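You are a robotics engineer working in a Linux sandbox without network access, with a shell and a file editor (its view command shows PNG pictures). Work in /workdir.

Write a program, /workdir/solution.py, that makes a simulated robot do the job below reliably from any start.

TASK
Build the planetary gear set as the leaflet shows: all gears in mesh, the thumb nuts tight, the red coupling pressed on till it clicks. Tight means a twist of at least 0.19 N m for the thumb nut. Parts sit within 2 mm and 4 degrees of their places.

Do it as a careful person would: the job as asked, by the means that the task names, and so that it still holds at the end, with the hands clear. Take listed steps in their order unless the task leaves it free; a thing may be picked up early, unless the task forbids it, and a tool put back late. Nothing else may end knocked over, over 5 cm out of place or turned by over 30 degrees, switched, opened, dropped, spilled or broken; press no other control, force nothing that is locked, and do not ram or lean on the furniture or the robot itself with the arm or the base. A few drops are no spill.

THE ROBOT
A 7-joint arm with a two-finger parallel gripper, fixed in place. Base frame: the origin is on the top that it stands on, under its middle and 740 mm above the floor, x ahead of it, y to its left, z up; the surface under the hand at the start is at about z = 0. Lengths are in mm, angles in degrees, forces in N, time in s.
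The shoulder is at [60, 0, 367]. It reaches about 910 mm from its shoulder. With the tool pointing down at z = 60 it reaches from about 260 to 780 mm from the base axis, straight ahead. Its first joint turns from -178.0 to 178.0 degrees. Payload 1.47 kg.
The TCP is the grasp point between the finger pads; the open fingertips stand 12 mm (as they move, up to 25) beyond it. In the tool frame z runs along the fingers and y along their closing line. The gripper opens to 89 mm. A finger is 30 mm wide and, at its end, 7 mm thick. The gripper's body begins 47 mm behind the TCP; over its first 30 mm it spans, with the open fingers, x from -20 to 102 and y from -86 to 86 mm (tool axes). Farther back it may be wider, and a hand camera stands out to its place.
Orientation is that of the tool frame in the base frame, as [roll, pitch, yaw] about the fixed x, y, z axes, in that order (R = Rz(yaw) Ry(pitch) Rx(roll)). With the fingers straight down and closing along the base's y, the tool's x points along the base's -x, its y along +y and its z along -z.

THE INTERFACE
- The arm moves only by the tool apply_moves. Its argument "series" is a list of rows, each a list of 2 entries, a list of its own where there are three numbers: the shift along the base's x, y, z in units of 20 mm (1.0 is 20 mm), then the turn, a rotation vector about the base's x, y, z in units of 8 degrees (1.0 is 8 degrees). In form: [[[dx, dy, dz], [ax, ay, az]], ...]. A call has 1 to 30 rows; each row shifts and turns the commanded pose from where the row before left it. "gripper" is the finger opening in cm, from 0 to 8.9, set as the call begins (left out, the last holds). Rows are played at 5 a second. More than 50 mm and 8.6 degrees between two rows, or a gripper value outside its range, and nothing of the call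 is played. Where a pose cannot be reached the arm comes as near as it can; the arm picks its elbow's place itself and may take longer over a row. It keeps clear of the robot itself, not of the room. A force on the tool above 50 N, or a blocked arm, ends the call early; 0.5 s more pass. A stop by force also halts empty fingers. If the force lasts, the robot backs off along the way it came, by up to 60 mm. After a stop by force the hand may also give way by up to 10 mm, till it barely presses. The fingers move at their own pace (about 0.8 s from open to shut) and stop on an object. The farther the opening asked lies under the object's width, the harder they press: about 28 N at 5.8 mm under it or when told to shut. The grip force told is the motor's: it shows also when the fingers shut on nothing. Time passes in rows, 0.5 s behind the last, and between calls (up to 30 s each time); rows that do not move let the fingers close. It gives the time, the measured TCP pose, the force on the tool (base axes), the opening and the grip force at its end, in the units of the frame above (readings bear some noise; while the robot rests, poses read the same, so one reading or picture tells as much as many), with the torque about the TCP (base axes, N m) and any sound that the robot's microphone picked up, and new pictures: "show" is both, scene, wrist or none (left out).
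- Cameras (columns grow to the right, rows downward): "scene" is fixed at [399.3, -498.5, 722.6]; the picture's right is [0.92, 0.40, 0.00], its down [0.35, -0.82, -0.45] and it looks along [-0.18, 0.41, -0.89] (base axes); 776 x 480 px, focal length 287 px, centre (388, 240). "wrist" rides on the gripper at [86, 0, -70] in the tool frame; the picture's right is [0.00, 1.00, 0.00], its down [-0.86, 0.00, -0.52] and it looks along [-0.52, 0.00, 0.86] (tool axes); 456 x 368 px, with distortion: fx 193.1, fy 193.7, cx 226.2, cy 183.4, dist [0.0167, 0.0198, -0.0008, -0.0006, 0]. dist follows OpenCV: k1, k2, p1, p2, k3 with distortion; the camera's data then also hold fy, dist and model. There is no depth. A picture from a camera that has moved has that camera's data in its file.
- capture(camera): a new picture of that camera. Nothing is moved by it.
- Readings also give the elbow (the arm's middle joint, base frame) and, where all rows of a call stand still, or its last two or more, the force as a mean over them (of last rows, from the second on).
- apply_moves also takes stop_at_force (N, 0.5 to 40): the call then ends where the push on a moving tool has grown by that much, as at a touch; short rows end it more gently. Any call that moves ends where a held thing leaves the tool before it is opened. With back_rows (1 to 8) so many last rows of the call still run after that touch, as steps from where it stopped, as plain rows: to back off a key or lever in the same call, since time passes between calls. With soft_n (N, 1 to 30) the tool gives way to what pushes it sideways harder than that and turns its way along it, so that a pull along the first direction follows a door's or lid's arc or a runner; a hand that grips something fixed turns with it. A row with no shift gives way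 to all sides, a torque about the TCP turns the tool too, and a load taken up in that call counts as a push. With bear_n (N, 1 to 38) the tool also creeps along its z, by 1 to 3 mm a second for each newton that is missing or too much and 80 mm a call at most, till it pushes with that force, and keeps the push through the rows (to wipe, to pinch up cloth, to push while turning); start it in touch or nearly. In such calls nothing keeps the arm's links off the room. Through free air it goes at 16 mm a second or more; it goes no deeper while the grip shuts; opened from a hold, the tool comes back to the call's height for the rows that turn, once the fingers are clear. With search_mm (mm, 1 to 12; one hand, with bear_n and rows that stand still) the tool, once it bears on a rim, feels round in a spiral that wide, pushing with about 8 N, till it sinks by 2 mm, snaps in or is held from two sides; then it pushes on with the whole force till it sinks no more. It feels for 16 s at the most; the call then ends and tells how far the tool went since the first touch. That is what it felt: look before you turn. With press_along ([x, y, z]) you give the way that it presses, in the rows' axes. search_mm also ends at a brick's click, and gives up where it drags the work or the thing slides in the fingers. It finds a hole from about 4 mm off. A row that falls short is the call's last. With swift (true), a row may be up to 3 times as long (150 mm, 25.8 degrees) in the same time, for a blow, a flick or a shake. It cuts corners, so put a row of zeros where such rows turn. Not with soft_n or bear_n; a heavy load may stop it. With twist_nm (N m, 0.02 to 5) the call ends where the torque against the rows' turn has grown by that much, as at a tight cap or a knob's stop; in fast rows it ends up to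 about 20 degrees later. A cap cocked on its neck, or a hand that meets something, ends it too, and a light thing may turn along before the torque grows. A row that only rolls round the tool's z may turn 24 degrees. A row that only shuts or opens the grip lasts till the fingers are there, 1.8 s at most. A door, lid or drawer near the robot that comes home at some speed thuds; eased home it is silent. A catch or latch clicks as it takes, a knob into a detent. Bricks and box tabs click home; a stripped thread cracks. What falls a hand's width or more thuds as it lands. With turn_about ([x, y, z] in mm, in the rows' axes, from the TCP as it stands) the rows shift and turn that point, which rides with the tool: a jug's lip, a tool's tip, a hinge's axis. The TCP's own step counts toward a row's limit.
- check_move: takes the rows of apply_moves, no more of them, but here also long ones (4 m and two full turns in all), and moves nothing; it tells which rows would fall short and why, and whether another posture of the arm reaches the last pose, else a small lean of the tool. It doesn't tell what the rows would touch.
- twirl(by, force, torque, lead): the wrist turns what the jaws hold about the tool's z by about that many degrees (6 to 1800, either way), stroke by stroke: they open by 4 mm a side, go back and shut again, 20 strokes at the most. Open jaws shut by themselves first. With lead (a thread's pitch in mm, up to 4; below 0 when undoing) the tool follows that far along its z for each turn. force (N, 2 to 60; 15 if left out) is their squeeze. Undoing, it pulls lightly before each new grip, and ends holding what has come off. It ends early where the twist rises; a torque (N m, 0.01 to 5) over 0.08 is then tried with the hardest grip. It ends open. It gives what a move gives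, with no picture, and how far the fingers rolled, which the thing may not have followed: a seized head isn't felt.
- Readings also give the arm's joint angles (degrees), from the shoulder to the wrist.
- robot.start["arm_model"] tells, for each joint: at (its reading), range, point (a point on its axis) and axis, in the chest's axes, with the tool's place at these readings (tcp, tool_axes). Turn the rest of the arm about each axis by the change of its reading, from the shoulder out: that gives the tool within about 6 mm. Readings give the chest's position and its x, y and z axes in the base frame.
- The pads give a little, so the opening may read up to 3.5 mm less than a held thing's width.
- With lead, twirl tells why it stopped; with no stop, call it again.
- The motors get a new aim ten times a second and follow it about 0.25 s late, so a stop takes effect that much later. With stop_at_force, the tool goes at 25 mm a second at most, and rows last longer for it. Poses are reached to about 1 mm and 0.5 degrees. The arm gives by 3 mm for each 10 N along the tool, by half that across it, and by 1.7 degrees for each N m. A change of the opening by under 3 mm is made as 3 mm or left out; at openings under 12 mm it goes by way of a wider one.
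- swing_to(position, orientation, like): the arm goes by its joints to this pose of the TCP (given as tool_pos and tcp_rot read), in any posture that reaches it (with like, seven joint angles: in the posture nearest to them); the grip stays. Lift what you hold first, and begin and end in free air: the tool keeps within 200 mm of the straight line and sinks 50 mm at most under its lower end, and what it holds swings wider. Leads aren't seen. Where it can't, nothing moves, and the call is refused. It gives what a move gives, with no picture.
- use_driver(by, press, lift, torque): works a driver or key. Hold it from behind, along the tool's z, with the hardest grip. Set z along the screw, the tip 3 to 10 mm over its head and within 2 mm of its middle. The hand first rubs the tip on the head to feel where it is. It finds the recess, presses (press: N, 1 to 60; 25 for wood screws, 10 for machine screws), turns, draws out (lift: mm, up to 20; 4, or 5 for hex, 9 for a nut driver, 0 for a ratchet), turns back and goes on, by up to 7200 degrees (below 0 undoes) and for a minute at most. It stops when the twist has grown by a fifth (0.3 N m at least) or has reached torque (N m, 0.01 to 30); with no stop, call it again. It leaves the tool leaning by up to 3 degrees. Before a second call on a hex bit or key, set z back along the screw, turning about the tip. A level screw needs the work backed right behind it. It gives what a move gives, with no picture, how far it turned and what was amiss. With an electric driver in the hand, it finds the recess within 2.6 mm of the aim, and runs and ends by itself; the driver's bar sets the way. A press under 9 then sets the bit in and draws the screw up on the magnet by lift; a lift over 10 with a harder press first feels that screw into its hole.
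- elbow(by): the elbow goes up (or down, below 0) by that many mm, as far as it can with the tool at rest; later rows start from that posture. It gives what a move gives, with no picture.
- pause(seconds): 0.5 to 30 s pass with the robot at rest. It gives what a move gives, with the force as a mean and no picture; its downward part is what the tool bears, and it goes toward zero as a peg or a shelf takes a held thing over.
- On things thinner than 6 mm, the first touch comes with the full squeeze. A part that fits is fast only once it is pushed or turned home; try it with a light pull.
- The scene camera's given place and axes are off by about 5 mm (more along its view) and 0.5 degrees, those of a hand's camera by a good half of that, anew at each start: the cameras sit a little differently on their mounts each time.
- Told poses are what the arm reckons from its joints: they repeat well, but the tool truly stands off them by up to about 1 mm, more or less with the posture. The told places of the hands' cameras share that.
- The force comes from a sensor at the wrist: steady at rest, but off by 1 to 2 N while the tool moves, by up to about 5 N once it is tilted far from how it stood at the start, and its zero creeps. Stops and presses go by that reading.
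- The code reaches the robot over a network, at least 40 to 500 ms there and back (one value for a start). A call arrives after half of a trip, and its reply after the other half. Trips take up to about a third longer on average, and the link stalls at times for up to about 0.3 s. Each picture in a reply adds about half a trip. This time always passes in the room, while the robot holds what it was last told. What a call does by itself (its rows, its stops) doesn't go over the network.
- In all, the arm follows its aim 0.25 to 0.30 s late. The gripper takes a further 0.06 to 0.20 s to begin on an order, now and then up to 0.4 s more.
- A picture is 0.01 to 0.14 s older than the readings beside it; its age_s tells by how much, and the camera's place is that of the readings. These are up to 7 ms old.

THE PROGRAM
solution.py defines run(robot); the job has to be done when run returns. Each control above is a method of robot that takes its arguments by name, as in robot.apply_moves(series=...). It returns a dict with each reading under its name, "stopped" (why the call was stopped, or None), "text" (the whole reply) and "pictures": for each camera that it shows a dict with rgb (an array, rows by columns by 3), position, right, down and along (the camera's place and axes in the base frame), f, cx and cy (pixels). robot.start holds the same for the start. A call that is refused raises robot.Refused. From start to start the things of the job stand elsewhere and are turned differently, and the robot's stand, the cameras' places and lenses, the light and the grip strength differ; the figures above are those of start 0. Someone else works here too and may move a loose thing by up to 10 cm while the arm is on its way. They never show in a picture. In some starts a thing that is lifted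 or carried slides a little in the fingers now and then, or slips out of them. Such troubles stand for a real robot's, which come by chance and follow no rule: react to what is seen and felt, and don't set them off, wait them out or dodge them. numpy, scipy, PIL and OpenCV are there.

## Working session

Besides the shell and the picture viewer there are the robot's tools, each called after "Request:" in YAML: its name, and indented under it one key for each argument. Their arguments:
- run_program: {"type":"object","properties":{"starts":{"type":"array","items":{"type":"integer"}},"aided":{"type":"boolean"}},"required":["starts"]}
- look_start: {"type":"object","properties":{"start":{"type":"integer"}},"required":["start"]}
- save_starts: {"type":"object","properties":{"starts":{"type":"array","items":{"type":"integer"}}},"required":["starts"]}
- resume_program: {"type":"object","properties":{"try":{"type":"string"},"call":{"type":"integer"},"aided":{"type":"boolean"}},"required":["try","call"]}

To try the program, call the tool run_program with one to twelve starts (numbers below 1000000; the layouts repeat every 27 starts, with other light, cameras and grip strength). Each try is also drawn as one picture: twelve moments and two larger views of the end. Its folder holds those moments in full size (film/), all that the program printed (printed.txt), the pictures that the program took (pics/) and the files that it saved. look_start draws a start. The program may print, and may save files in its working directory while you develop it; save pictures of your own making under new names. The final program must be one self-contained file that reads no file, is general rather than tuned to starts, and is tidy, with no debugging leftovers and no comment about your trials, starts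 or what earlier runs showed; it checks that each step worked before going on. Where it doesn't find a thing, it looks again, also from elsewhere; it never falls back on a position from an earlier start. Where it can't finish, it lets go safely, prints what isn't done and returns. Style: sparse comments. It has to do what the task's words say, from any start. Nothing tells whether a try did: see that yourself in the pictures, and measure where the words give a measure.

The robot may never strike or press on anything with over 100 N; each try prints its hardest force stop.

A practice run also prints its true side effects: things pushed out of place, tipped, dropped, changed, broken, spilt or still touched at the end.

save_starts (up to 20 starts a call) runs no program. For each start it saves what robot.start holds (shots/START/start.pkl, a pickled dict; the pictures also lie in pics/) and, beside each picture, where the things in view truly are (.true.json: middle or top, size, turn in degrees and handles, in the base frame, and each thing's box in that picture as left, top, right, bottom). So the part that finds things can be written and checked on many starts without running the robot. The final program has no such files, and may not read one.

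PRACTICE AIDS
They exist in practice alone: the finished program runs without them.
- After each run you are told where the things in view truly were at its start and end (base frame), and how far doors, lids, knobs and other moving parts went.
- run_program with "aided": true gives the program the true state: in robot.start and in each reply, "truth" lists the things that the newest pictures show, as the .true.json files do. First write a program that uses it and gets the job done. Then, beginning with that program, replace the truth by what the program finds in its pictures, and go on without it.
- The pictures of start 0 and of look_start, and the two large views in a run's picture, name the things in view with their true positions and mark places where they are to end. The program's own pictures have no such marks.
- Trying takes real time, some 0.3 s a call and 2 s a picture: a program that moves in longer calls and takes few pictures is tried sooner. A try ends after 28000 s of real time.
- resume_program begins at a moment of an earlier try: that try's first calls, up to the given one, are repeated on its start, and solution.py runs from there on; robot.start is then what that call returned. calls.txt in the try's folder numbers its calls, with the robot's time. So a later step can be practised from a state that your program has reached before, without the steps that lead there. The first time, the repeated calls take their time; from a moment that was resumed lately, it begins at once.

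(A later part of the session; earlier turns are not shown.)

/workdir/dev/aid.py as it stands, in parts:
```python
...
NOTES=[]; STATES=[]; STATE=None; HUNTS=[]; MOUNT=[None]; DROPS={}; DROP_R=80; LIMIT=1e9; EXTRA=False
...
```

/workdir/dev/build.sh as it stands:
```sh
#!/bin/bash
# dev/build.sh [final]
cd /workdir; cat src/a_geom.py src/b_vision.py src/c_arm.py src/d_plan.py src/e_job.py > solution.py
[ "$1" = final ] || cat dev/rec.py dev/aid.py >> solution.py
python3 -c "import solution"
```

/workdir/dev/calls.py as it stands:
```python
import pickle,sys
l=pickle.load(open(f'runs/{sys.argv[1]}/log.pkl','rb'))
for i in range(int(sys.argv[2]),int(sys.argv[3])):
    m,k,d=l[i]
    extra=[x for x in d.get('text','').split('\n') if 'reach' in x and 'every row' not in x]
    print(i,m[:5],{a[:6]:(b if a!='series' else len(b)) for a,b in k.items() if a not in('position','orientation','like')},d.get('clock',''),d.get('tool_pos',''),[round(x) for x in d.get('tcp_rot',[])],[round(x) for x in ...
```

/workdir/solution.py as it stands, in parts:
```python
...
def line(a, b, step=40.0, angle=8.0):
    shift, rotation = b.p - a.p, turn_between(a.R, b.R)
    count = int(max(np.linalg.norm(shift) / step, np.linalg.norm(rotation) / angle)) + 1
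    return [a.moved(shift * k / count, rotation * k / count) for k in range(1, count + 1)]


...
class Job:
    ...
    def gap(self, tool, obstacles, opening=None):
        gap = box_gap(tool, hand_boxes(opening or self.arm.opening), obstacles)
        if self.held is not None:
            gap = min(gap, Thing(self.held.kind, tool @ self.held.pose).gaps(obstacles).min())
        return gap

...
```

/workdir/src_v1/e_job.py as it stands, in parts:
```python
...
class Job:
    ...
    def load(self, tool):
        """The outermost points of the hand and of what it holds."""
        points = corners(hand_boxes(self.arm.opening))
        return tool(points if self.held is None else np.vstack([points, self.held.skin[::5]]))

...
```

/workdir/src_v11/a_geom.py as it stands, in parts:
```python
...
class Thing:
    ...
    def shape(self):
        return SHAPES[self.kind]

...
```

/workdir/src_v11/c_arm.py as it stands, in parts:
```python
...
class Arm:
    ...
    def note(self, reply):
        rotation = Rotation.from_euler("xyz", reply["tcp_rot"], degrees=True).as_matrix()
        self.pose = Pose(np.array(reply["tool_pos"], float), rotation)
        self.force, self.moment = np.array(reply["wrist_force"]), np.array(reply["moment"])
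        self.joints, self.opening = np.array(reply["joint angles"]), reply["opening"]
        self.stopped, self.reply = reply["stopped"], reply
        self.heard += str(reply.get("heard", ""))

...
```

Request:
run_program:
  starts: [1012,1013,1014,1015,1016,1017,1018,1019,1020,1021,1022,1023]
  aided: false

```text
start 1012: the program ran to its end; ended at 1341 s after 665 calls; force stops 0; side effects: none; picture: runs/028_start1012/film.png
truly, at the start (base frame, mm): planet carrier middle [476.0, 94.0, 32.0], turned 11.0 degrees; ring gear middle [267.0, -89.0, 7.0], turned 95.0 degrees; planet pin middle [521.0, -38.0, 25.0], turned 74.0 degrees; planet gear middle [674.0, -35.0, 12.0], turned -61.0 degrees; planet pin middle [771.0, 286.0, 25.0], turned -138.0 degrees; planet gear middle [620.0, 61.0, 12.0], turned -44.0 degrees; planet pin middle [499.0, 222.0, 25.0], turned -175.0 degrees; planet gear middle [608.0, -111.0, 12.0], turned 17.0 degrees; bronze bush middle [281.0, 25.0, 7.0], turned 27.0 degrees; sun gear middle [816.0, 150.0, 40.0], turned 0.0 degrees; carrier cover middle [229.0, 197.0, 9.0], turned -80.0 degrees; thumb nut middle [714.0, 87.0, 12.0], turned 143.0 degrees; thumb nut middle [735.0, -70.0, 12.0], turned 112.0 degrees; thumb nut middle [611.0, -44.0, 12.0], turned -37.0 degrees; drive coupling middle [348.0, 102.0, 13.0], turned 43.0 degrees
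truly, at the end (base frame, mm): planet carrier middle [475.0, 94.0, 32.0], turned 11.0 degrees; ring gear middle [475.0, 95.0, 29.0], turned 177.0 degrees; planet pin middle [469.0, 127.0, 30.0], turned 68.0 degrees; planet gear middle [508.0, 83.0, 34.0], turned 3.0 degrees; planet pin middle [507.0, 83.0, 30.0], turned 160.0 degrees; planet gear middle [449.0, 72.0, 34.0], turned -117.0 degrees; planet pin middle [450.0, 73.0, 30.0], turned 180.0 degrees; planet gear middle [469.0, 128.0, 34.0], turned 27.0 degrees; carrier cover middle [475.0, 95.0, 56.0], turned -109.0 degrees; thumb nut middle [441.0, 106.0, 65.0], turned 89.0 degrees; thumb nut middle [482.0, 59.0, 65.0], turned 4.0 degrees; thumb nut middle [503.0, 118.0, 65.0], turned -49.0 degrees; drive coupling middle [476.0, 95.0, 83.0], turned 15.0 degrees; leaflet middle [525.0, 379.0, 133.0], turned -3.0 degrees
The gear set is built. The nuts hold 0.33, 0.38, 0.36 N m; the coupling clicked home.

start 1013: the program ran to its end; ended at 1486 s after 812 calls; force stops 0; side effects: none; picture: runs/028_start1013/film.png
truly, at the start (base frame, mm): planet carrier middle [460.0, -26.0, 32.0], turned -84.0 degrees; ring gear middle [648.0, 13.0, 7.0], turned 98.0 degrees; planet pin middle [304.0, -253.0, 25.0], turned -94.0 degrees; planet gear middle [428.0, -153.0, 12.0], turned -12.0 degrees; planet pin middle [192.0, -259.0, 25.0], turned -10.0 degrees; planet gear middle [362.0, -186.0, 12.0], turned 89.0 degrees; planet pin middle [504.0, -183.0, 25.0], turned -56.0 degrees; planet gear middle [164.0, -104.0, 12.0], turned -72.0 degrees; bronze bush middle [346.0, -35.0, 7.0], turned 4.0 degrees; sun gear middle [295.0, -146.0, 35.0], turned -38.0 degrees; carrier cover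 middle [615.0, -189.0, 9.0], turned -156.0 degrees; thumb nut middle [225.0, -172.0, 12.0], turned -110.0 degrees; thumb nut middle [266.0, -51.0, 12.0], turned 147.0 degrees; thumb nut middle [210.0, 61.0, 12.0], turned 122.0 degrees; drive coupling middle [827.0, -76.0, 13.0], turned -168.0 degrees; leaflet middle [382.0, -411.0, 133.0], turned -177.0 degrees
truly, at the end (base frame, mm): planet carrier middle [459.0, -26.0, 32.0], turned -84.0 degrees; ring gear middle [459.0, -25.0, 29.0], turned 95.0 degrees; planet pin middle [439.0, 2.0, 30.0], turned -58.0 degrees; planet gear middle [493.0, -22.0, 34.0], turned 87.0 degrees; planet pin middle [445.0, -57.0, 30.0], turned -20.0 degrees; planet gear middle [439.0, 2.0, 34.0], turned 134.0 degrees; planet pin middle [493.0, -22.0, 30.0], turned -76.0 degrees; planet gear middle [445.0, -57.0, 34.0], turned -105.0 degrees; carrier cover middle [459.0, -26.0, 56.0], turned 157.0 degrees; thumb nut middle [480.0, -55.0, 65.0], turned -156.0 degrees; thumb nut middle [474.0, 7.0, 65.0], turned -176.0 degrees; thumb nut middle [423.0, -30.0, 65.0], turned 81.0 degrees; drive coupling middle [459.0, -26.0, 83.0], turned -160.0 degrees; leaflet middle [382.0, -411.0, 133.0], turned -177.0 degrees
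nut: the fingers met something on their way to the nut
The gear set is built. The nuts hold 0.35, 0.34, 0.35 N m; the coupling clicked home.

start 1014: the program ran to its end; ended at 1022 s after 629 calls; force stops 0; side effects: none; picture: runs/028_start1014/film.png
truly, at the start (base frame, mm): planet carrier middle [504.0, -133.0, 32.0], turned -177.0 degrees; ring gear middle [668.0, 5.0, 7.0], turned -84.0 degrees; planet pin middle [387.0, -63.0, 25.0], turned 88.0 degrees; planet gear middle [362.0, 20.0, 12.0], turned 128.0 degrees; planet pin middle [247.0, -25.0, 25.0], turned -67.0 degrees; planet gear middle [535.0, 56.0, 12.0], turned 24.0 degrees; planet pin middle [275.0, -266.0, 25.0], turned 100.0 degrees; planet gear middle [387.0, -261.0, 12.0], turned 113.0 degrees; bronze bush middle [616.0, -164.0, 7.0], turned 173.0 degrees; sun gear middle [347.0, -117.0, 35.0], turned -85.0 degrees; carrier cover middle [694.0, -186.0, 9.0], turned -179.0 degrees; thumb nut middle [328.0, -257.0, 12.0], turned -173.0 degrees; thumb nut middle [594.0, -247.0, 12.0], turned 108.0 degrees; thumb nut middle [276.0, -164.0, 12.0], turned 171.0 degrees; drive coupling middle [830.0, -249.0, 13.0], turned -29.0 degrees; leaflet middle [495.0, -400.0, 133.0], turned 180.0 degrees
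truly, at the end (base frame, mm): planet carrier middle [504.0, -134.0, 32.0], turned -177.0 degrees; ring gear middle [503.0, -134.0, 29.0], turned -81.0 degrees; planet pin middle [532.0, -115.0, 30.0], turned 50.0 degrees; planet gear middle [474.0, -118.0, 34.0], turned 26.0 degrees; planet pin middle [474.0, -119.0, 30.0], turned -48.0 degrees; planet gear middle [506.0, -167.0, 34.0], turned 49.0 degrees; planet pin middle [505.0, -167.0, 30.0], turned 119.0 degrees; planet gear middle [532.0, -115.0, 34.0], turned 74.0 degrees; carrier cover middle [504.0, -134.0, 56.0], turned -177.0 degrees; thumb nut middle [473.0, -153.0, 65.0], turned 113.0 degrees; thumb nut middle [536.0, -150.0, 65.0], turned 89.0 degrees; thumb nut middle [502.0, -98.0, 65.0], turned 163.0 degrees; drive coupling middle [504.0, -134.0, 83.0], turned -27.0 degrees; leaflet middle [495.0, -400.0, 133.0], turned 180.0 degrees
The gear set is built. The nuts hold 0.38, 0.34, 0.34 N m; the coupling clicked home.

start 1015: the program ran to its end; ended at 1090 s after 681 calls; force stops 0; side effects: none; picture: runs/028_start1015/film.png
truly, at the start (base frame, mm): planet carrier middle [514.0, 101.0, 32.0], turned 89.0 degrees; ring gear middle [709.0, 133.0, 7.0], turned -177.0 degrees; planet pin middle [472.0, -47.0, 25.0], turned -132.0 degrees; planet gear middle [570.0, -25.0, 12.0], turned 19.0 degrees; planet pin middle [243.0, 134.0, 25.0], turned -166.0 degrees; planet gear middle [450.0, 221.0, 12.0], turned -158.0 degrees; planet pin middle [584.0, -100.0, 25.0], turned 2.0 degrees; planet gear middle [311.0, 198.0, 12.0], turned 33.0 degrees; bronze bush middle [591.0, 217.0, 7.0], turned 179.0 degrees; sun gear middle [203.0, -119.0, 35.0], turned 178.0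 degrees; carrier cover middle [881.0, -18.0, 9.0], turned -89.0 degrees; thumb nut middle [629.0, 37.0, 12.0], turned -97.0 degrees; thumb nut middle [388.0, 49.0, 12.0], turned 107.0 degrees; thumb nut middle [438.0, -95.0, 12.0], turned -76.0 degrees; drive coupling middle [686.0, -5.0, 13.0], turned -50.0 degrees
truly, at the end (base frame, mm): planet carrier middle [514.0, 100.0, 32.0], turned 89.0 degrees; ring gear middle [514.0, 101.0, 29.0], turned -167.0 degrees; planet pin middle [480.0, 101.0, 30.0], turned -119.0 degrees; planet gear middle [531.0, 71.0, 34.0], turned 52.0 degrees; planet pin middle [532.0, 129.0, 30.0], turned 75.0 degrees; planet gear middle [480.0, 101.0, 34.0], turned -94.0 degrees; planet pin middle [530.0, 71.0, 30.0], turned 39.0 degrees; planet gear middle [532.0, 129.0, 34.0], turned 1.0 degrees; carrier cover middle [514.0, 100.0, 56.0], turned -32.0 degrees; thumb nut middle [550.0, 100.0, 65.0], turned -134.0 degrees; thumb nut middle [495.0, 70.0, 65.0], turned 119.0 degrees; thumb nut middle [496.0, 132.0, 65.0], turned -171.0 degrees; drive coupling middle [514.0, 100.0, 83.0], turned -48.0 degrees; leaflet middle [598.0, -267.0, 133.0], turned -168.0 degrees
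The gear set is built. The nuts hold 0.38, 0.38, 0.35 N m; the coupling clicked home.

start 1016: the program ran to its end; ended at 1084 s after 648 calls; force stops 0; side effects: none; picture: runs/028_start1016/film.png
truly, at the start (base frame, mm): planet carrier middle [541.0, -5.0, 32.0], turned 108.0 degrees; ring gear middle [757.0, 88.0, 7.0], turned -1.0 degrees; planet pin middle [252.0, -37.0, 25.0], turned 87.0 degrees; planet gear middle [196.0, 132.0, 12.0], turned 150.0 degrees; planet pin middle [484.0, -129.0, 25.0], turned -119.0 degrees; planet gear middle [518.0, 143.0, 12.0], turned 37.0 degrees; planet pin middle [254.0, 3.0, 25.0], turned 123.0 degrees; planet gear middle [233.0, -206.0, 12.0], turned 10.0 degrees; bronze bush middle [317.0, -15.0, 7.0], turned 9.0 degrees; sun gear middle [319.0, -182.0, 35.0], turned -56.0 degrees; carrier cover middle [868.0, -63.0, 9.0], turned 38.0 degrees; thumb nut middle [329.0, 29.0, 12.0], turned -97.0 degrees; thumb nut middle [411.0, 3.0, 12.0], turned -69.0 degrees; thumb nut middle [409.0, -65.0, 12.0], turned 82.0 degrees; drive coupling middle [704.0, -68.0, 13.0], turned -120.0 degrees
truly, at the end (base frame, mm): planet carrier middle [541.0, -5.0, 32.0], turned 108.0 degrees; ring gear middle [541.0, -5.0, 29.0], turned 53.0 degrees; planet pin middle [566.0, -28.0, 30.0], turned 119.0 degrees; planet gear middle [548.0, 28.0, 34.0], turned 104.0 degrees; planet pin middle [509.0, -15.0, 30.0], turned -115.0 degrees; planet gear middle [509.0, -15.0, 34.0], turned 129.0 degrees; planet pin middle [548.0, 28.0, 30.0], turned 135.0 degrees; planet gear middle [566.0, -27.0, 34.0], turned 79.0 degrees; carrier cover middle [541.0, -5.0, 56.0], turned -12.0 degrees; thumb nut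 middle [575.0, 6.0, 65.0], turned -128.0 degrees; thumb nut middle [533.0, -40.0, 65.0], turned -23.0 degrees; thumb nut middle [514.0, 20.0, 65.0], turned 23.0 degrees; drive coupling middle [541.0, -4.0, 83.0], turned -114.0 degrees; leaflet middle [579.0, -285.0, 133.0], turned 178.0 degrees
The gear set is built. The nuts hold 0.37, 0.38, 0.39 N m; the coupling clicked home.

start 1017: the program ran to its end; ended at 1449 s after 827 calls; force stops 0; side effects: none; picture: runs/028_start1017/film.png
truly, at the start (base frame, mm): planet carrier middle [503.0, -112.0, 32.0], turned -102.0 degrees; ring gear middle [315.0, -205.0, 7.0], turned 0.0 degrees; planet pin middle [526.0, 12.0, 25.0], turned -14.0 degrees; planet gear middle [628.0, -307.0, 12.0], turned 160.0 degrees; planet pin middle [435.0, 18.0, 25.0], turned 49.0 degrees; planet gear middle [431.0, -253.0, 12.0], turned -154.0 degrees; planet pin middle [640.0, -133.0, 25.0], turned -33.0 degrees; planet gear middle [637.0, -207.0, 12.0], turned 70.0 degrees; bronze bush middle [414.0, -314.0, 7.0], turned -54.0 degrees; sun gear middle [769.0, 65.0, 35.0], turned 168.0 degrees; carrier cover middle [329.0, -70.0, 9.0], turned 4.0 degrees; thumb nut middle [659.0, 3.0, 12.0], turned 152.0 degrees; thumb nut middle [704.0, -204.0, 12.0], turned 122.0 degrees; thumb nut middle [759.0, -269.0, 12.0], turned 23.0 degrees; drive coupling middle [196.0, -269.0, 13.0], turned 149.0 degrees; leaflet middle [462.0, 171.0, 133.0], turned -7.0 degrees
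truly, at the end (base frame, mm): planet carrier middle [503.0, -112.0, 32.0], turned -102.0 degrees; ring gear middle [503.0, -111.0, 29.0], turned 39.0 degrees; planet pin middle [536.0, -118.0, 30.0], turned 6.0 degrees; planet gear middle [481.0, -137.0, 34.0], turned 155.0 degrees; planet pin middle [480.0, -137.0, 30.0], turned -173.0 degrees; planet gear middle [536.0, -118.0, 34.0], turned -62.0 degrees; planet pin middle [492.0, -80.0, 30.0], turned -2.0 degrees; carrier cover middle [503.0, -112.0, 56.0], turned 18.0 degrees; thumb nut middle [514.0, -146.0, 65.0], turned 112.0 degrees; thumb nut middle [527.0, -85.0, 65.0], turned 146.0 degrees; thumb nut middle [467.0, -105.0, 65.0], turned 3.0 degrees; drive coupling middle [503.0, -112.0, 83.0], turned 149.0 degrees; leaflet middle [462.0, 171.0, 133.0], turned -7.0 degrees
bush: the bush slipped out of the fingers
pin: the pin slipped out of the fingers
cover: the fingers missed the cover
The gear set is built. The nuts hold 0.39, 0.35, 0.34 N m; the coupling clicked home.

start 1018: the program ran to its end; ended at 1128 s after 642 calls; force stops 0; side effects: none; picture: runs/028_start1018/film.png
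truly, at the start (base frame, mm): planet carrier middle [481.0, 55.0, 32.0], turned 90.0 degrees; ring gear middle [685.0, -52.0, 7.0], turned 13.0 degrees; planet pin middle [480.0, 161.0, 25.0], turned -8.0 degrees; planet gear middle [267.0, -158.0, 12.0], turned 108.0 degrees; planet pin middle [252.0, -35.0, 25.0], turned 80.0 degrees; planet gear middle [350.0, 49.0, 12.0], turned 142.0 degrees; planet pin middle [247.0, 141.0, 25.0], turned 74.0 degrees; planet gear middle [335.0, -27.0, 12.0], turned 146.0 degrees; bronze bush middle [448.0, -153.0, 7.0], turned 36.0 degrees; carrier cover middle [842.0, -41.0, 9.0], turned -26.0 degrees; thumb nut middle [394.0, -104.0, 12.0], turned -72.0 degrees; thumb nut middle [525.0, -169.0, 12.0], turned 124.0 degrees; thumb nut middle [365.0, -167.0, 12.0], turned 63.0 degrees; drive coupling middle [546.0, -91.0, 13.0], turned 60.0 degrees
truly, at the end (base frame, mm): planet carrier middle [482.0, 55.0, 32.0], turned 90.0 degrees; ring gear middle [482.0, 56.0, 29.0], turned -14.0 degrees; planet pin middle [448.0, 55.0, 30.0], turned 9.0 degrees; planet gear middle [499.0, 84.0, 34.0], turned 118.0 degrees; planet pin middle [499.0, 84.0, 30.0], turned 85.0 degrees; planet gear middle [448.0, 55.0, 34.0], turned -146.0 degrees; planet pin middle [498.0, 26.0, 30.0], turned 117.0 degrees; planet gear middle [498.0, 26.0, 34.0], turned -170.0 degrees; carrier cover middle [482.0, 55.0, 56.0], turned -30.0 degrees; thumb nut middle [463.0, 24.0, 65.0], turned -59.0 degrees; thumb nut middle [464.0, 86.0, 65.0], turned 35.0 degrees; thumb nut middle [518.0, 55.0, 65.0], turned 73.0 degrees; drive coupling middle [482.0, 55.0, 83.0], turned 56.0 degrees; leaflet middle [450.0, -339.0, 133.0], turned 175.0 degrees
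The gear set is built. The nuts hold 0.34, 0.33, 0.34 N m; the coupling clicked home.

start 1019: the program ran to its end; ended at 1268 s after 767 calls; force stops 0; side effects: none; picture: runs/028_start1019/film.png
truly, at the start (base frame, mm): planet carrier middle [491.0, 42.0, 32.0], turned 178.0 degrees; ring gear middle [673.0, 6.0, 7.0], turned -110.0 degrees; planet pin middle [505.0, 165.0, 25.0], turned 132.0 degrees; planet gear middle [291.0, 124.0, 12.0], turned -15.0 degrees; planet pin middle [158.0, 19.0, 25.0], turned 26.0 degrees; planet gear middle [406.0, 222.0, 12.0], turned -114.0 degrees; planet pin middle [378.0, -85.0, 25.0], turned -18.0 degrees; planet gear middle [303.0, -103.0, 12.0], turned 29.0 degrees; bronze bush middle [320.0, 29.0, 7.0], turned -3.0 degrees; sun gear middle [248.0, 31.0, 35.0], turned -34.0 degrees; carrier cover middle [846.0, 52.0, 9.0], turned -180.0 degrees; thumb nut middle [436.0, -106.0, 12.0], turned -171.0 degrees; thumb nut middle [607.0, 138.0, 12.0], turned 147.0 degrees; thumb nut middle [245.0, 181.0, 12.0], turned 1.0 degrees; drive coupling middle [651.0, 193.0, 13.0], turned 30.0 degrees; leaflet middle [432.0, -283.0, 133.0], turned -174.0 degrees
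truly, at the end (base frame, mm): planet carrier middle [491.0, 42.0, 32.0], turned 178.0 degrees; ring gear middle [491.0, 41.0, 29.0], turned -99.0 degrees; planet pin middle [489.0, 8.0, 30.0], turned 114.0 degrees; planet gear middle [462.0, 60.0, 34.0], turned 32.0 degrees; planet pin middle [462.0, 60.0, 30.0], turned 33.0 degrees; planet gear middle [489.0, 8.0, 34.0], turned -136.0 degrees; planet pin middle [521.0, 58.0, 30.0], turned -24.0 degrees; planet gear middle [521.0, 58.0, 34.0], turned 33.0 degrees; carrier cover middle [491.0, 42.0, 56.0], turned 177.0 degrees; thumb nut middle [459.0, 25.0, 65.0], turned 170.0 degrees; thumb nut middle [521.0, 23.0, 65.0], turned 96.0 degrees; thumb nut middle [492.0, 78.0, 65.0], turned -4.0 degrees; drive coupling middle [491.0, 42.0, 83.0], turned 24.0 degrees; leaflet middle [432.0, -283.0, 133.0], turned -174.0 degrees
cover: the cover slipped out of the fingers
The gear set is built. The nuts hold 0.34, 0.39, 0.33 N m; the coupling clicked home.

start 1020: the program ran to its end; ended at 1463 s after 763 calls; force stops 0; side effects: none; picture: runs/028_start1020/film.png
truly, at the start (base frame, mm): planet carrier middle [500.0, 35.0, 32.0], turned 180.0 degrees; ring gear middle [697.0, 135.0, 7.0], turned -160.0 degrees; planet pin middle [640.0, -5.0, 25.0], turned 21.0 degrees; planet gear middle [363.0, 39.0, 12.0], turned 115.0 degrees; planet pin middle [333.0, -112.0, 25.0], turned -172.0 degrees; planet gear middle [219.0, 166.0, 12.0], turned -122.0 degrees; planet pin middle [496.0, -80.0, 25.0], turned 7.0 degrees; planet gear middle [446.0, 178.0, 12.0], turned 149.0 degrees; bronze bush middle [536.0, 155.0, 7.0], turned 137.0 degrees; sun gear middle [442.0, -131.0, 35.0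], turned -176.0 degrees; carrier cover middle [865.0, 55.0, 9.0], turned 165.0 degrees; thumb nut middle [231.0, -132.0, 12.0], turned 24.0 degrees; thumb nut middle [344.0, 136.0, 12.0], turned 46.0 degrees; thumb nut middle [265.0, 33.0, 12.0], turned 177.0 degrees; drive coupling middle [863.0, -52.0, 13.0], turned -93.0 degrees
truly, at the end (base frame, mm): planet carrier middle [500.0, 35.0, 32.0], turned 180.0 degrees; ring gear middle [499.0, 35.0, 29.0], turned -174.0 degrees; planet pin middle [471.0, 52.0, 30.0], turned 27.0 degrees; planet gear middle [529.0, 52.0, 34.0], turned -14.0 degrees; planet pin middle [529.0, 52.0, 30.0], turned -147.0 degrees; planet gear middle [471.0, 52.0, 34.0], turned -63.0 degrees; planet pin middle [500.0, 1.0, 30.0], turned 18.0 degrees; planet gear middle [500.0, 1.0, 34.0], turned 155.0 degrees; carrier cover middle [500.0, 35.0, 56.0], turned -180.0 degrees; thumb nut middle [531.0, 17.0, 65.0], turned -3.0 degrees; thumb nut middle [468.0, 17.0, 65.0], turned 38.0 degrees; thumb nut middle [500.0, 71.0, 65.0], turned 72.0 degrees; drive coupling middle [500.0, 35.0, 83.0], turned -85.0 degrees; leaflet middle [475.0, -285.0, 133.0], turned 177.0 degrees
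planet: the planet slipped out of the fingers
planet: the planet is not on its seat
The gear set is built. The nuts hold 0.34, 0.37, 0.33 N m; the coupling clicked home.

start 1021: the program ran to its end; ended at 1209 s after 727 calls; force stops 0; side effects: none; picture: runs/028_start1021/film.png
truly, at the start (base frame, mm): planet carrier middle [548.0, -21.0, 32.0], turned -93.0 degrees; ring gear middle [740.0, 13.0, 7.0], turned 48.0 degrees; planet pin middle [314.0, 7.0, 25.0], turned 136.0 degrees; planet gear middle [370.0, -96.0, 12.0], turned 6.0 degrees; planet pin middle [546.0, -156.0, 25.0], turned -123.0 degrees; planet gear middle [472.0, -167.0, 12.0], turned 32.0 degrees; planet pin middle [245.0, -273.0, 9.0], turned 169.0 degrees; planet gear middle [283.0, -282.0, 12.0], turned 94.0 degrees; bronze bush middle [811.0, -160.0, 7.0], turned 146.0 degrees; sun gear middle [272.0, 75.0, 35.0], turned 79.0 degrees; carrier cover middle [722.0, -164.0, 9.0], turned 103.0 degrees; thumb nut middle [243.0, -120.0, 12.0], turned 74.0 degrees; thumb nut middle [366.0, 12.0, 12.0], turned 95.0 degrees; thumb nut middle [442.0, -245.0, 12.0], turned 122.0 degrees; drive coupling middle [601.0, -168.0, 13.0], turned 137.0 degrees
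truly, at the end (base frame, mm): planet carrier middle [548.0, -20.0, 32.0], turned -93.0 degrees; ring gear middle [548.0, -20.0, 29.0], turned 109.0 degrees; planet pin middle [533.0, 10.0, 30.0], turned 159.0 degrees; planet pin middle [582.0, -22.0, 30.0], turned -139.0 degrees; planet gear middle [582.0, -22.0, 34.0], turned 117.0 degrees; planet pin middle [530.0, -49.0, 30.0], turned -38.0 degrees; planet gear middle [533.0, 10.0, 34.0], turned 117.0 degrees; carrier cover middle [548.0, -20.0, 56.0], turned 147.0 degrees; thumb nut middle [512.0, -18.0, 65.0], turned 83.0 degrees; thumb nut middle [568.0, 10.0, 65.0], turned 110.0 degrees; thumb nut middle [565.0, -52.0, 65.0], turned 43.0 degrees; drive coupling middle [549.0, -20.0, 83.0], turned 152.0 degrees; leaflet middle [562.0, -423.0, 133.0], turned 180.0 degrees
ring: the ring is not where it was seen
The gear set is built. The nuts hold 0.35, 0.40, 0.34 N m; the coupling clicked home.

start 1022: the program ran to its end; ended at 1164 s after 661 calls; force stops 0; side effects: none; picture: runs/028_start1022/film.png
truly, at the start (base frame, mm): planet carrier middle [497.0, -7.0, 32.0], turned -169.0 degrees; ring gear middle [682.0, 131.0, 7.0], turned 166.0 degrees; planet pin middle [316.0, 131.0, 25.0], turned 138.0 degrees; planet gear middle [284.0, 64.0, 12.0], turned 167.0 degrees; planet pin middle [237.0, 136.0, 25.0], turned -92.0 degrees; planet gear middle [552.0, 192.0, 12.0], turned -141.0 degrees; planet pin middle [354.0, 34.0, 25.0], turned 41.0 degrees; planet gear middle [472.0, 123.0, 12.0], turned -132.0 degrees; bronze bush middle [836.0, 201.0, 7.0], turned 35.0 degrees; sun gear middle [210.0, -150.0, 35.0], turned 55.0 degrees; carrier cover middle [790.0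, -96.0, 9.0], turned 34.0 degrees; thumb nut middle [199.0, 84.0, 12.0], turned 167.0 degrees; thumb nut middle [372.0, 167.0, 12.0], turned 19.0 degrees; thumb nut middle [396.0, 111.0, 12.0], turned 47.0 degrees; drive coupling middle [829.0, 44.0, 13.0], turned -61.0 degrees; leaflet middle [498.0, -223.0, 133.0], turned -180.0 degrees
truly, at the end (base frame, mm): planet carrier middle [498.0, -8.0, 32.0], turned -169.0 degrees; ring gear middle [497.0, -8.0, 29.0], turned 169.0 degrees; planet pin middle [523.0, 15.0, 30.0], turned 148.0 degrees; planet gear middle [465.0, 3.0, 34.0], turned -128.0 degrees; planet pin middle [466.0, 3.0, 30.0], turned -118.0 degrees; planet gear middle [523.0, 15.0, 34.0], turned 159.0 degrees; planet pin middle [504.0, -41.0, 30.0], turned 55.0 degrees; planet gear middle [504.0, -41.0, 34.0], turned -128.0 degrees; carrier cover middle [497.0, -8.0, 56.0], turned 71.0 degrees; thumb nut middle [491.0, 28.0, 65.0], turned 92.0 degrees; thumb nut middle [470.0, -31.0, 65.0], turned 30.0 degrees; thumb nut middle [532.0, -19.0, 65.0], turned 7.0 degrees; drive coupling middle [498.0, -8.0, 83.0], turned -31.0 degrees; leaflet middle [472.0, -268.0, 133.0], turned -171.0 degrees
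The gear set is built. The nuts hold 0.36, 0.34, 0.34 N m; the coupling clicked home.

start 1023: the program ran to its end; ended at 1196 s after 649 calls; force stops 0; side effects: none; picture: runs/028_start1023/film.png
truly, at the start (base frame, mm): planet carrier middle [385.0, -360.0, 32.0], turned -138.0 degrees; ring gear middle [509.0, -473.0, 7.0], turned 132.0 degrees; planet pin middle [292.0, -423.0, 25.0], turned 107.0 degrees; planet gear middle [274.0, 36.0, 12.0], turned 112.0 degrees; planet pin middle [446.0, -196.0, 25.0], turned -142.0 degrees; planet gear middle [520.0, -272.0, 12.0], turned -81.0 degrees; planet pin middle [62.0, -228.0, 25.0], turned -158.0 degrees; planet gear middle [210.0, -214.0, 12.0], turned 150.0 degrees; bronze bush middle [440.0, -566.0, 7.0], turned 139.0 degrees; sun gear middle [311.0, -38.0, 35.0], turned 35.0 degrees; carrier cover middle [629.0, -606.0, 9.0], turned 153.0 degrees; thumb nut middle [234.0, -348.0, 12.0], turned -119.0 degrees; thumb nut middle [361.0, -219.0, 12.0], turned -75.0 degrees; thumb nut middle [291.0, -127.0, 12.0], turned 75.0 degrees; drive coupling middle [651.0, -433.0, 13.0], turned -113.0 degrees; leaflet middle [168.0, -549.0, 133.0], turned 124.0 degrees
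truly, at the end (base frame, mm): planet carrier middle [385.0, -360.0, 32.0], turned -138.0 degrees; ring gear middle [386.0, -360.0, 29.0], turned 107.0 degrees; planet pin middle [396.0, -328.0, 30.0], turned 152.0 degrees; planet pin middle [408.0, -385.0, 30.0], turned -113.0 degrees; planet gear middle [408.0, -386.0, 34.0], turned 4.0 degrees; planet pin middle [353.0, -367.0, 30.0], turned -81.0 degrees; planet gear middle [397.0, -328.0, 34.0], turned -92.0 degrees; carrier cover middle [386.0, -360.0, 56.0], turned 101.0 degrees; thumb nut middle [374.0, -394.0, 65.0], turned -179.0 degrees; thumb nut middle [421.0, -353.0, 65.0], turned -64.0 degrees; thumb nut middle [362.0, -333.0, 65.0], turned 47.0 degrees; drive coupling middle [386.0, -360.0, 83.0], turned -120.0 degrees; leaflet middle [168.0, -549.0, 133.0], turned 124.0 degrees
cover: the cover is not where it was seen
The gear set is built. The nuts hold 0.33, 0.37, 0.37 N m; the coupling clicked home.
```

```bash
cd /workdir; ls runs/028_start1022/pics | head -8; ls runs/028_start1022/pics | wc -l; cat runs/028_start1022/pics/$(ls runs/028_start1022/pics | grep wrist.json | sed -n 5p); grep -l . runs/0[12]*_start*/notes.txt | head -0; ls -d runs/*_start{23,50,77,104,131,158} 2>/dev/null
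```

```text
000_scene.json
000_scene.png
000_wrist.json
000_wrist.png
005_wrist.json
005_wrist.png
008_wrist.json
008_wrist.png
164
{"position": [485.5, -79.4, 169.9], "right": [-0.9818, 0.1897, 0.0008], "down": [0.1625, 0.8386, 0.52], "along": [0.0979, 0.5106, -0.8542], "f": 193.1, "cx": 226.2, "cy": 183.4, "fy": 193.7, "dist": [0.0167, 0.0198, -0.0008, -0.0006, 0], "model": "radial", "age_s": 0.051}runs/015_start23
runs/017_start23
runs/018_start23
```

View /workdir/runs/028_start1022/film.png

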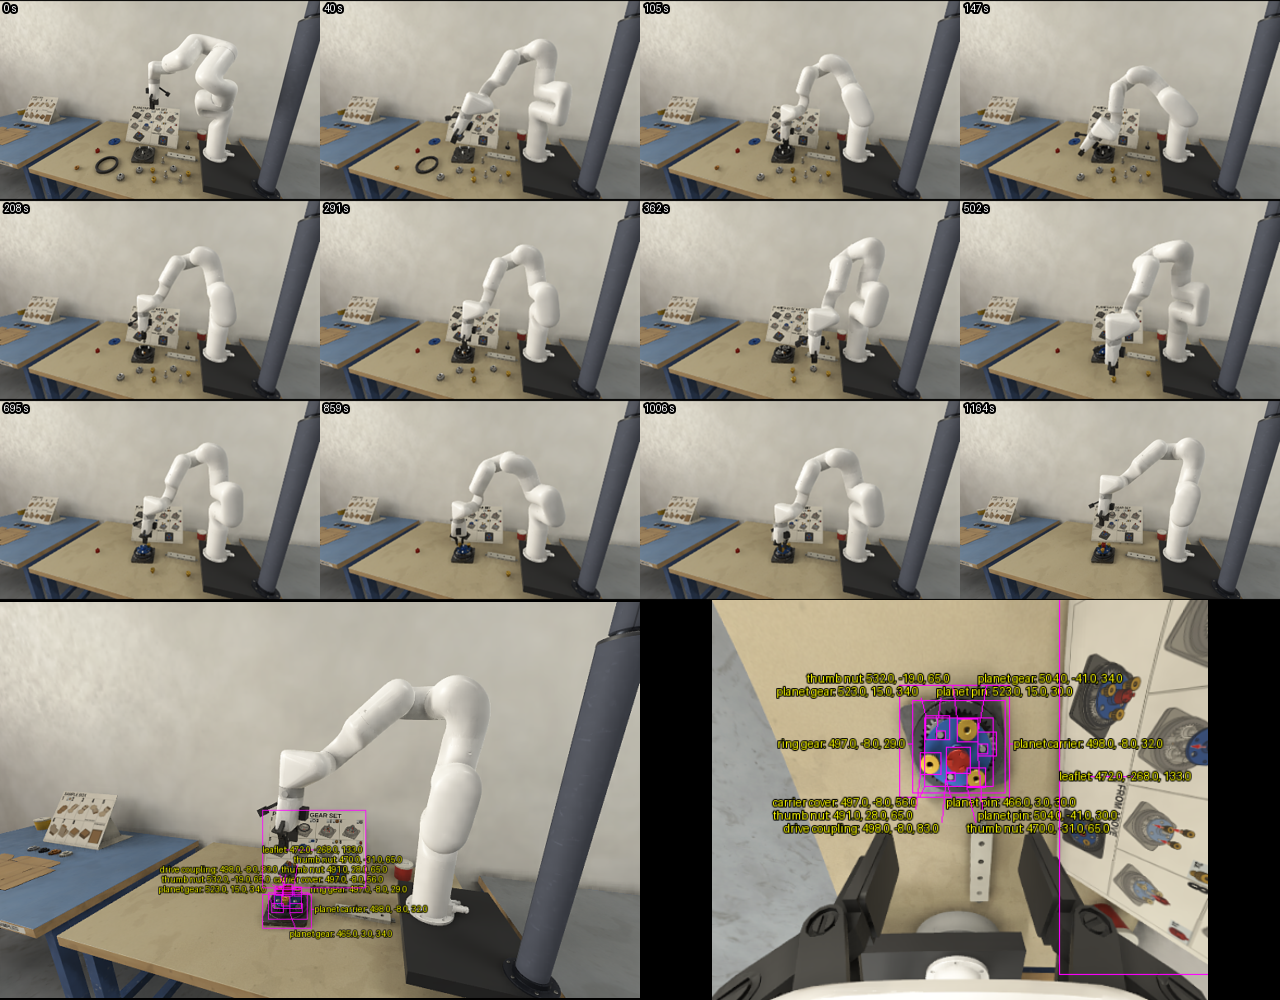

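```bash
cd /workdir && python3 - <<'EOF'
import glob,cv2,numpy as np
F=sorted(glob.glob('runs/028_start1022/film/*.png')); I=[cv2.imread(f) for f in F]; print(I[0].shape)
h,w=I[0].shape[:2]
C=[cv2.resize(i[int(h*.42):int(h*.92),int(w*.34):int(w*.68)],None,fx=1.5,fy=1.5) for i in I]
for c,f in zip(C,F): cv2.putText(c,f.split('/')[-1],(4,16),0,.5,(0,0,255),1)
cv2.imwrite('pics/m1022.png',np.vstack([np.hstack(C[k:k+4]) for k in (0,4,8)]))
import pickle
for r in ('015_start23','018_start23'):
    l=pickle.load(open(f'runs/{r}/log.pkl','rb')); last=None
    for i,(m,k,d) in enumerate(l):
        for t in d.get('truth') or []:
            if t['name']=='leaflet' and (last is None or np.abs(np.array(t['centre'])-last).max()>1): last=np.array(t['centre']); print(r,i,d['clock'],t['centre'],t['yaw'],d['tool_pos'],d['tcp_rot'])
EOF
```

```text
(400, 640, 3)
015_start23 2 4.7 [498.0, -223.0, 133.0] -180.0 [473.8, -0.3, 329.7] [-179.9, 0.0, -0.2]
018_start23 2 4.7 [498.0, -223.0, 133.0] -180.0 [474.4, -0.3, 329.6] [-179.9, -0.1, -0.1]
018_start23 225 364.1 [473.0, -267.0, 133.0] -171.0 [205.4, -167.3, 105.6] [-179.9, 19.8, -104.5]
```

View /workdir/pics/m1022.png

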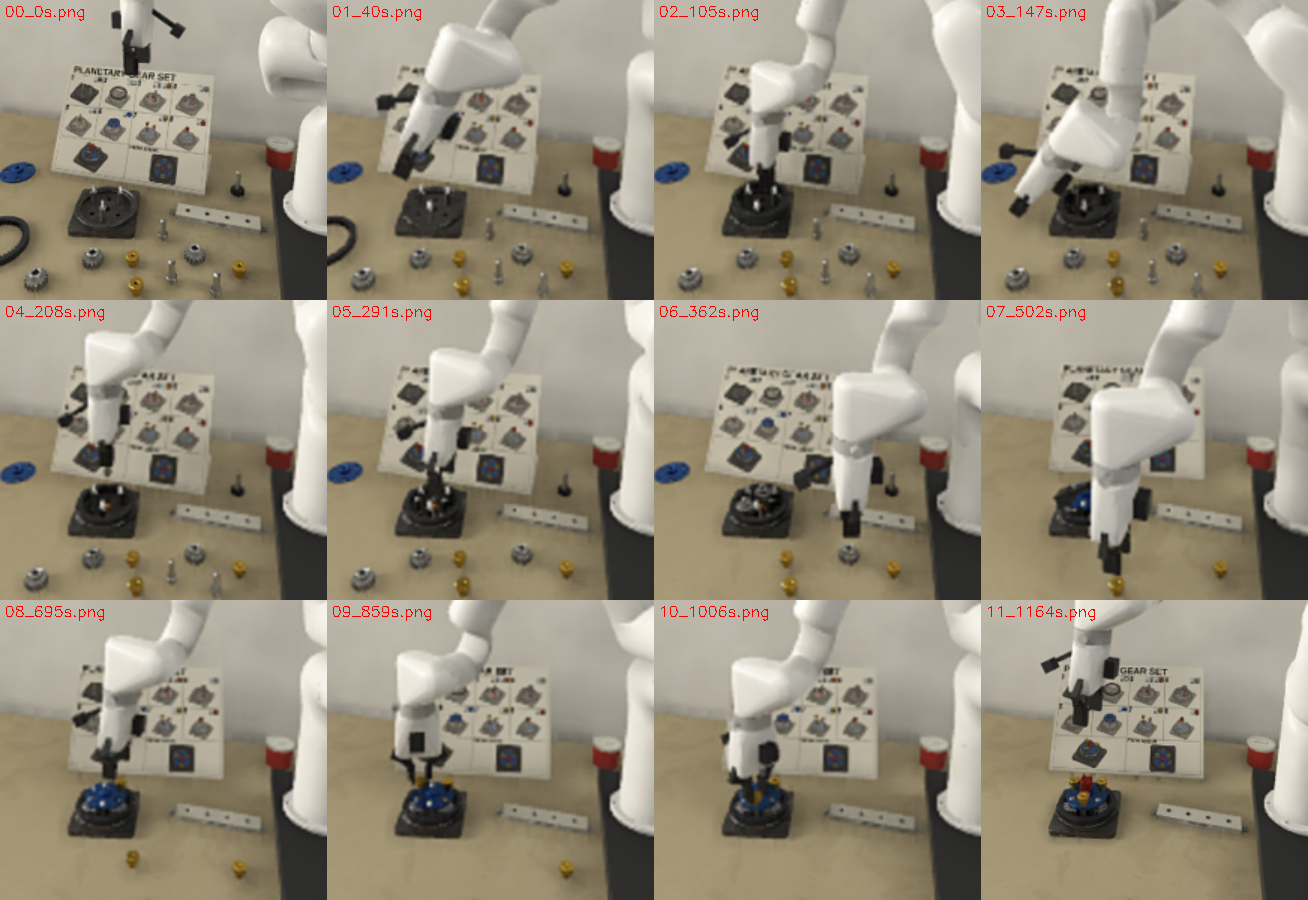

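```bash
cd /workdir && python3 dev/calls.py 018_start23 214 232 2>&1 | cut -c1-260; grep -n -A14 "fit sun" runs/018_start23/notes.txt | cut -c1-220 | head -30; awk '$2>355 && $2<420' runs/028_start1022/calls.txt | tr '\n' ';'; ls runs/028_start1022/pics | grep png | tr '\n' ' '
```

```text
214 apply {'series': 9} 339.8 [465.9, 3.7, 115.6] [180, 0, 68] [8, 13, -7, 143, 4, 24, -71]    
215 apply {'series': 1, 'show': 'wrist'} 340.6 [466.2, 3.8, 115.1] [180, 0, 68] [8, 13, -7, 142, 4, 24, -71]    
216 apply {'series': 1} 341.6 [465.2, 3.7, 115.0] [180, -1, 69] [7, 13, -6, 143, 5, 24, -72]    
217 apply {'series': 3, 'stop_a': 5.0} 342.8 [465.8, 3.4, 101.2] [180, -1, 68] [6, 15, -6, 143, 6, 22, -73]    
218 apply {'series': 1, 'show': 'wrist'} 343.6 [465.7, 3.4, 101.4] [180, -1, 68] [6, 15, -6, 143, 6, 22, -73]    
219 apply {'series': 18, 'stop_a': 5} 347.8 [465.9, 3.5, 62.8] [180, -1, 68] [5, 22, -4, 142, 8, 15, -74] stopped in row 18: the force on the tool changed by as much    
220 apply {'series': 1, 'grippe': 2.81} 349.3 [466.0, 3.4, 62.8] [-180, -1, 68] [4, 23, -3, 142, 9, 16, -75]    
221 apply {'series': 4} 350.8 [464.8, 3.4, 102.8] [-180, -1, 68] [6, 15, -5, 143, 6, 22, -73]    
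222 apply {'series': 11, 'grippe': 7.0} 354.0 [471.7, -2.1, 110.5] [-180, -5, 0] [18, 14, -17, 145, 13, 17, -10]    
223 apply {'series': 1, 'show': 'wrist'} 354.8 [471.7, -2.1, 110.4] [-180, -5, 0] [18, 14, -17, 145, 13, 17, -10]    
224 check {'series': 17}   [] []    
225 apply {'series': 16, 'grippe': 2.6} 364.1 [205.4, -167.3, 105.6] [-180, 20, -104] [-10, -7, -51, 167, 15, 33, 31]    
226 apply {'series': 1, 'show': 'wrist'} 364.9 [205.7, -167.5, 105.7] [-180, 20, -104] [-10, -7, -51, 167, 15, 33, 31]    
227 check {'series': 4}   [] []    
228 apply {'series': 1, 'grippe': 2.6} 368.2 [203.4, -168.4, 106.7] [180, 20, -106] [-10, -7, -51, 167, 15, 33, 32]    
229 apply {'series': 9, 'stop_a': 4} 370.6 [208.0, -154.7, 65.4] [-180, 20, -105] [-1, 11, -48, 164, 53, 31, 5]    
230 apply {'series': 1, 'grippe': 0.0} 371.8 [207.9, -154.6, 65.2] [-180, 20, -105] [-1, 11, -48, 164, 54, 31, 5]    
231 apply {'series': 4} 373.4 [207.6, -154.4, 110.5] [-180, 20, -105] [-9, -12, -53, 169, 9, 32, 37]    
151:223 t355 ==== fit sun 0
152-226 t365 sight sun 1.37 edge 0.51 moved [-0.98 -1.96  0.  ] err[-1.1 -0.4 -0.5] lean 0.0/0 dyaw 0.2
153-229 t371  feel left -0.08 side [ 0.31 -0.06] F [ 0.2 -0.1  0. ] False
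154-230 t372 GRASP sun [ 208.86 -150.37    0.  ] tilt 20.0 cost 11.97 op 12.0 gf 28.5 off [ 0.21  0.04 -0.28] q [ -1.  11. -48. 164.  54.  31.   5.]
155-233 t380 hold sun 0.48 [18.41 -0.53 62.94] err[1.4 0.7 0.1] lean 0.5/0 dyaw 0.2
156-233 t380  match ring 0.65 err[ 0.3 -0.1 -0.4] lean 0.0/0 dyaw -0.5
157-233 t380 track True [497.31  -7.15  -0.41] -169.09
158-235 t384  feel left -0.36 side [-0.81  0.11] F [ 0.3  0.4 -1.6] False
159-236 t385 hold sun 0.46 [18.58 -0.7  62.81] err[1.5 0.1 0.2] lean 0.1/0 dyaw -0.4
160-236 t385  match ring 0.7 err[ 0.4 -0.1  0.3] lean 0.0/0 dyaw -0.4
161-236 t385 track True [497.39  -7.1    0.28] -169.09
162-238 t388  feel left 5.64 side [0.15 0.3 ] F [0.1 0.5 0.7] True
163-238 t388 INSERT sun 0 True foot [-0.38 -0.28 12.64] q [ 19.  34. -18. 115.   6.  51. -20.]
164-242 t394  match ring 0.72 err[-0.  -0.   0.1] lean 0.0/0 dyaw -0.3
165-242 t394 track True [496.98  -7.02   0.12] -168.98
208 357.4 s apply_moves;209 358.4 s apply_moves;210 359.1 s check_move;211 362.0 s apply_moves;212 363.8 s apply_moves;213 364.7 s apply_moves;214 365.5 s check_move;215 366.5 s apply_moves;216 368.4 s apply_moves;217 370.0 s apply_moves;218 371.5 s apply_moves;219 374.3 s apply_moves;220 375.3 s apply_moves;221 376.4 s apply_moves;222 377.7 s apply_moves;223 378.6 s apply_moves;224 382.9 s apply_moves;225 384.1 s apply_moves;226 385.8 s apply_moves;227 389.6 s apply_moves;228 390.5 s apply_moves;229 395.5 s check_move;230 401.0 s apply_moves;231 401.9 s apply_moves;232 405.3 s check_move;233 406.2 s apply_moves;234 408.8 s apply_moves;235 410.1 s apply_moves;236 411.8 s apply_moves;237 417.9 s apply_moves;238 418.9 s apply_moves;000_scene.png 000_wrist.png 005_wrist.png 008_wrist.png 010_wrist.png 013_wrist.png 016_wrist.png 018_wrist.png 021_wrist.png 023_wrist.png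 026_wrist.png 028_wrist.png 031_wrist.png 033_wrist.png 039_wrist.png 050_wrist.png 054_wrist.png 063_wrist.png 069_wrist.png 076_wrist.png 078_wrist.png 089_wrist.png 092_wrist.png 103_wrist.png 112_wrist.png 115_wrist.png 125_wrist.png 130_wrist.png 138_wrist.png 141_wrist.png 150_wrist.png 154_wrist.png 162_wrist.png 166_wrist.png 173_wrist.png 178_wrist.png 186_wrist.png 189_wrist.png 194_wrist.png 199_wrist.png 207_wrist.png 210_wrist.png 218_wrist.png 223_wrist.png 230_wrist.png 234_wrist.png 242_wrist.png 247_wrist.png 254_wrist.png 257_wrist.png 263_wrist.png 266_wrist.png 274_wrist.png 277_wrist.png 285_wrist.png 289_wrist.png 295_wrist.png 305_wrist.png 313_wrist.png 321_wrist.png 323_wrist.png 330_wrist.png 335_wrist.png 342_wrist.png 344_wrist.png 348_wrist.png 357_wrist.png 450_wrist.png 454_wrist.png 461_wrist.png 464_wrist.png 470_wrist.png 562_wrist.png 566_wrist.png 574_wrist.png 577_wrist.png 583_wrist.png 674_wrist.png 678_wrist.png 685_wrist.png 697_wrist.png 715_wrist.png 
```

```bash
cd /workdir && cp solution.py dev/final_v11.py && dev/build.sh && cat >> solution.py <<'EOF'

LIMIT=400
_oldroute=Job.route
def _route(j,goal,opening=None,step=42.0):
    r=_oldroute(j,goal,opening,step)
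    if len(j.site.leaflet):
        g=min(j.gap(t,j.site.leaflet,opening) for a,b in zip([j.arm.pose]+r,r) for t in line(a,b,15))
        if g<24: NOTES.append(f'   route to {goal.p.round()} leaflet gap {g:.1f} zmax {max(t.p[2] for t in r):.0f} leaflet box {j.site.leaflet.min(0).round()} {j.site.leaflet.max(0).round()}')
    else: NOTES.append('   route, no leaflet')
    return r
Job.route=_route
EOF
```

```text
(no output)
```

Request:
run_program:
  starts: [1022]
  aided: true

```text
start 1022: the program ran to its end; ended at 403 s after 231 calls; force stops 0; side effects: none; picture: runs/029_start1022/film.png
truly, at the start (base frame, mm): planet carrier middle [497.0, -7.0, 32.0], turned -169.0 degrees; ring gear middle [682.0, 131.0, 7.0], turned 166.0 degrees; planet pin middle [316.0, 131.0, 25.0], turned 138.0 degrees; planet gear middle [284.0, 64.0, 12.0], turned 167.0 degrees; planet pin middle [237.0, 136.0, 25.0], turned -92.0 degrees; planet gear middle [552.0, 192.0, 12.0], turned -141.0 degrees; planet pin middle [354.0, 34.0, 25.0], turned 41.0 degrees; planet gear middle [472.0, 123.0, 12.0], turned -132.0 degrees; bronze bush middle [836.0, 201.0, 7.0], turned 35.0 degrees; sun gear middle [210.0, -150.0, 35.0], turned 55.0 degrees; carrier cover middle [790.0, -96.0, 9.0], turned 34.0 degrees; thumb nut middle [199.0, 84.0, 12.0], turned 167.0 degrees; thumb nut middle [372.0, 167.0, 12.0], turned 19.0 degrees; thumb nut middle [396.0, 111.0, 12.0], turned 47.0 degrees; drive coupling middle [829.0, 44.0, 13.0], turned -61.0 degrees; leaflet middle [498.0, -223.0, 133.0], turned -180.0 degrees
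truly, at the end (base frame, mm): planet carrier middle [497.0, -7.0, 32.0], turned -169.0 degrees; ring gear middle [497.0, -7.0, 29.0], turned 166.0 degrees; planet pin middle [523.0, 15.0, 30.0], turned 149.0 degrees; planet gear middle [284.0, 64.0, 12.0], turned 167.0 degrees; planet pin middle [466.0, 3.0, 30.0], turned -87.0 degrees; planet gear middle [552.0, 192.0, 12.0], turned -141.0 degrees; planet pin middle [504.0, -40.0, 30.0], turned 48.0 degrees; planet gear middle [472.0, 123.0, 12.0], turned -132.0 degrees; bronze bush middle [497.0, -7.0, 14.0], turned 60.0 degrees; sun gear middle [210.0, -150.0, 35.0], turned 55.0 degrees; carrier cover middle [790.0, -96.0, 9.0], turned 34.0 degrees; thumb nut middle [199.0, 84.0, 12.0], turned 167.0 degrees; thumb nut middle [372.0, 167.0, 12.0], turned 19.0 degrees; thumb nut middle [396.0, 111.0, 12.0], turned 47.0 degrees; drive coupling middle [829.0, 44.0, 13.0], turned -61.0 degrees; leaflet middle [498.0, -223.0, 133.0], turned -180.0 degrees
pin: the pin slipped out of the fingers
Stopped: time limit of this test. Not done: planet, planet, planet, sun, cover, nut, nut, nut, coupling
```

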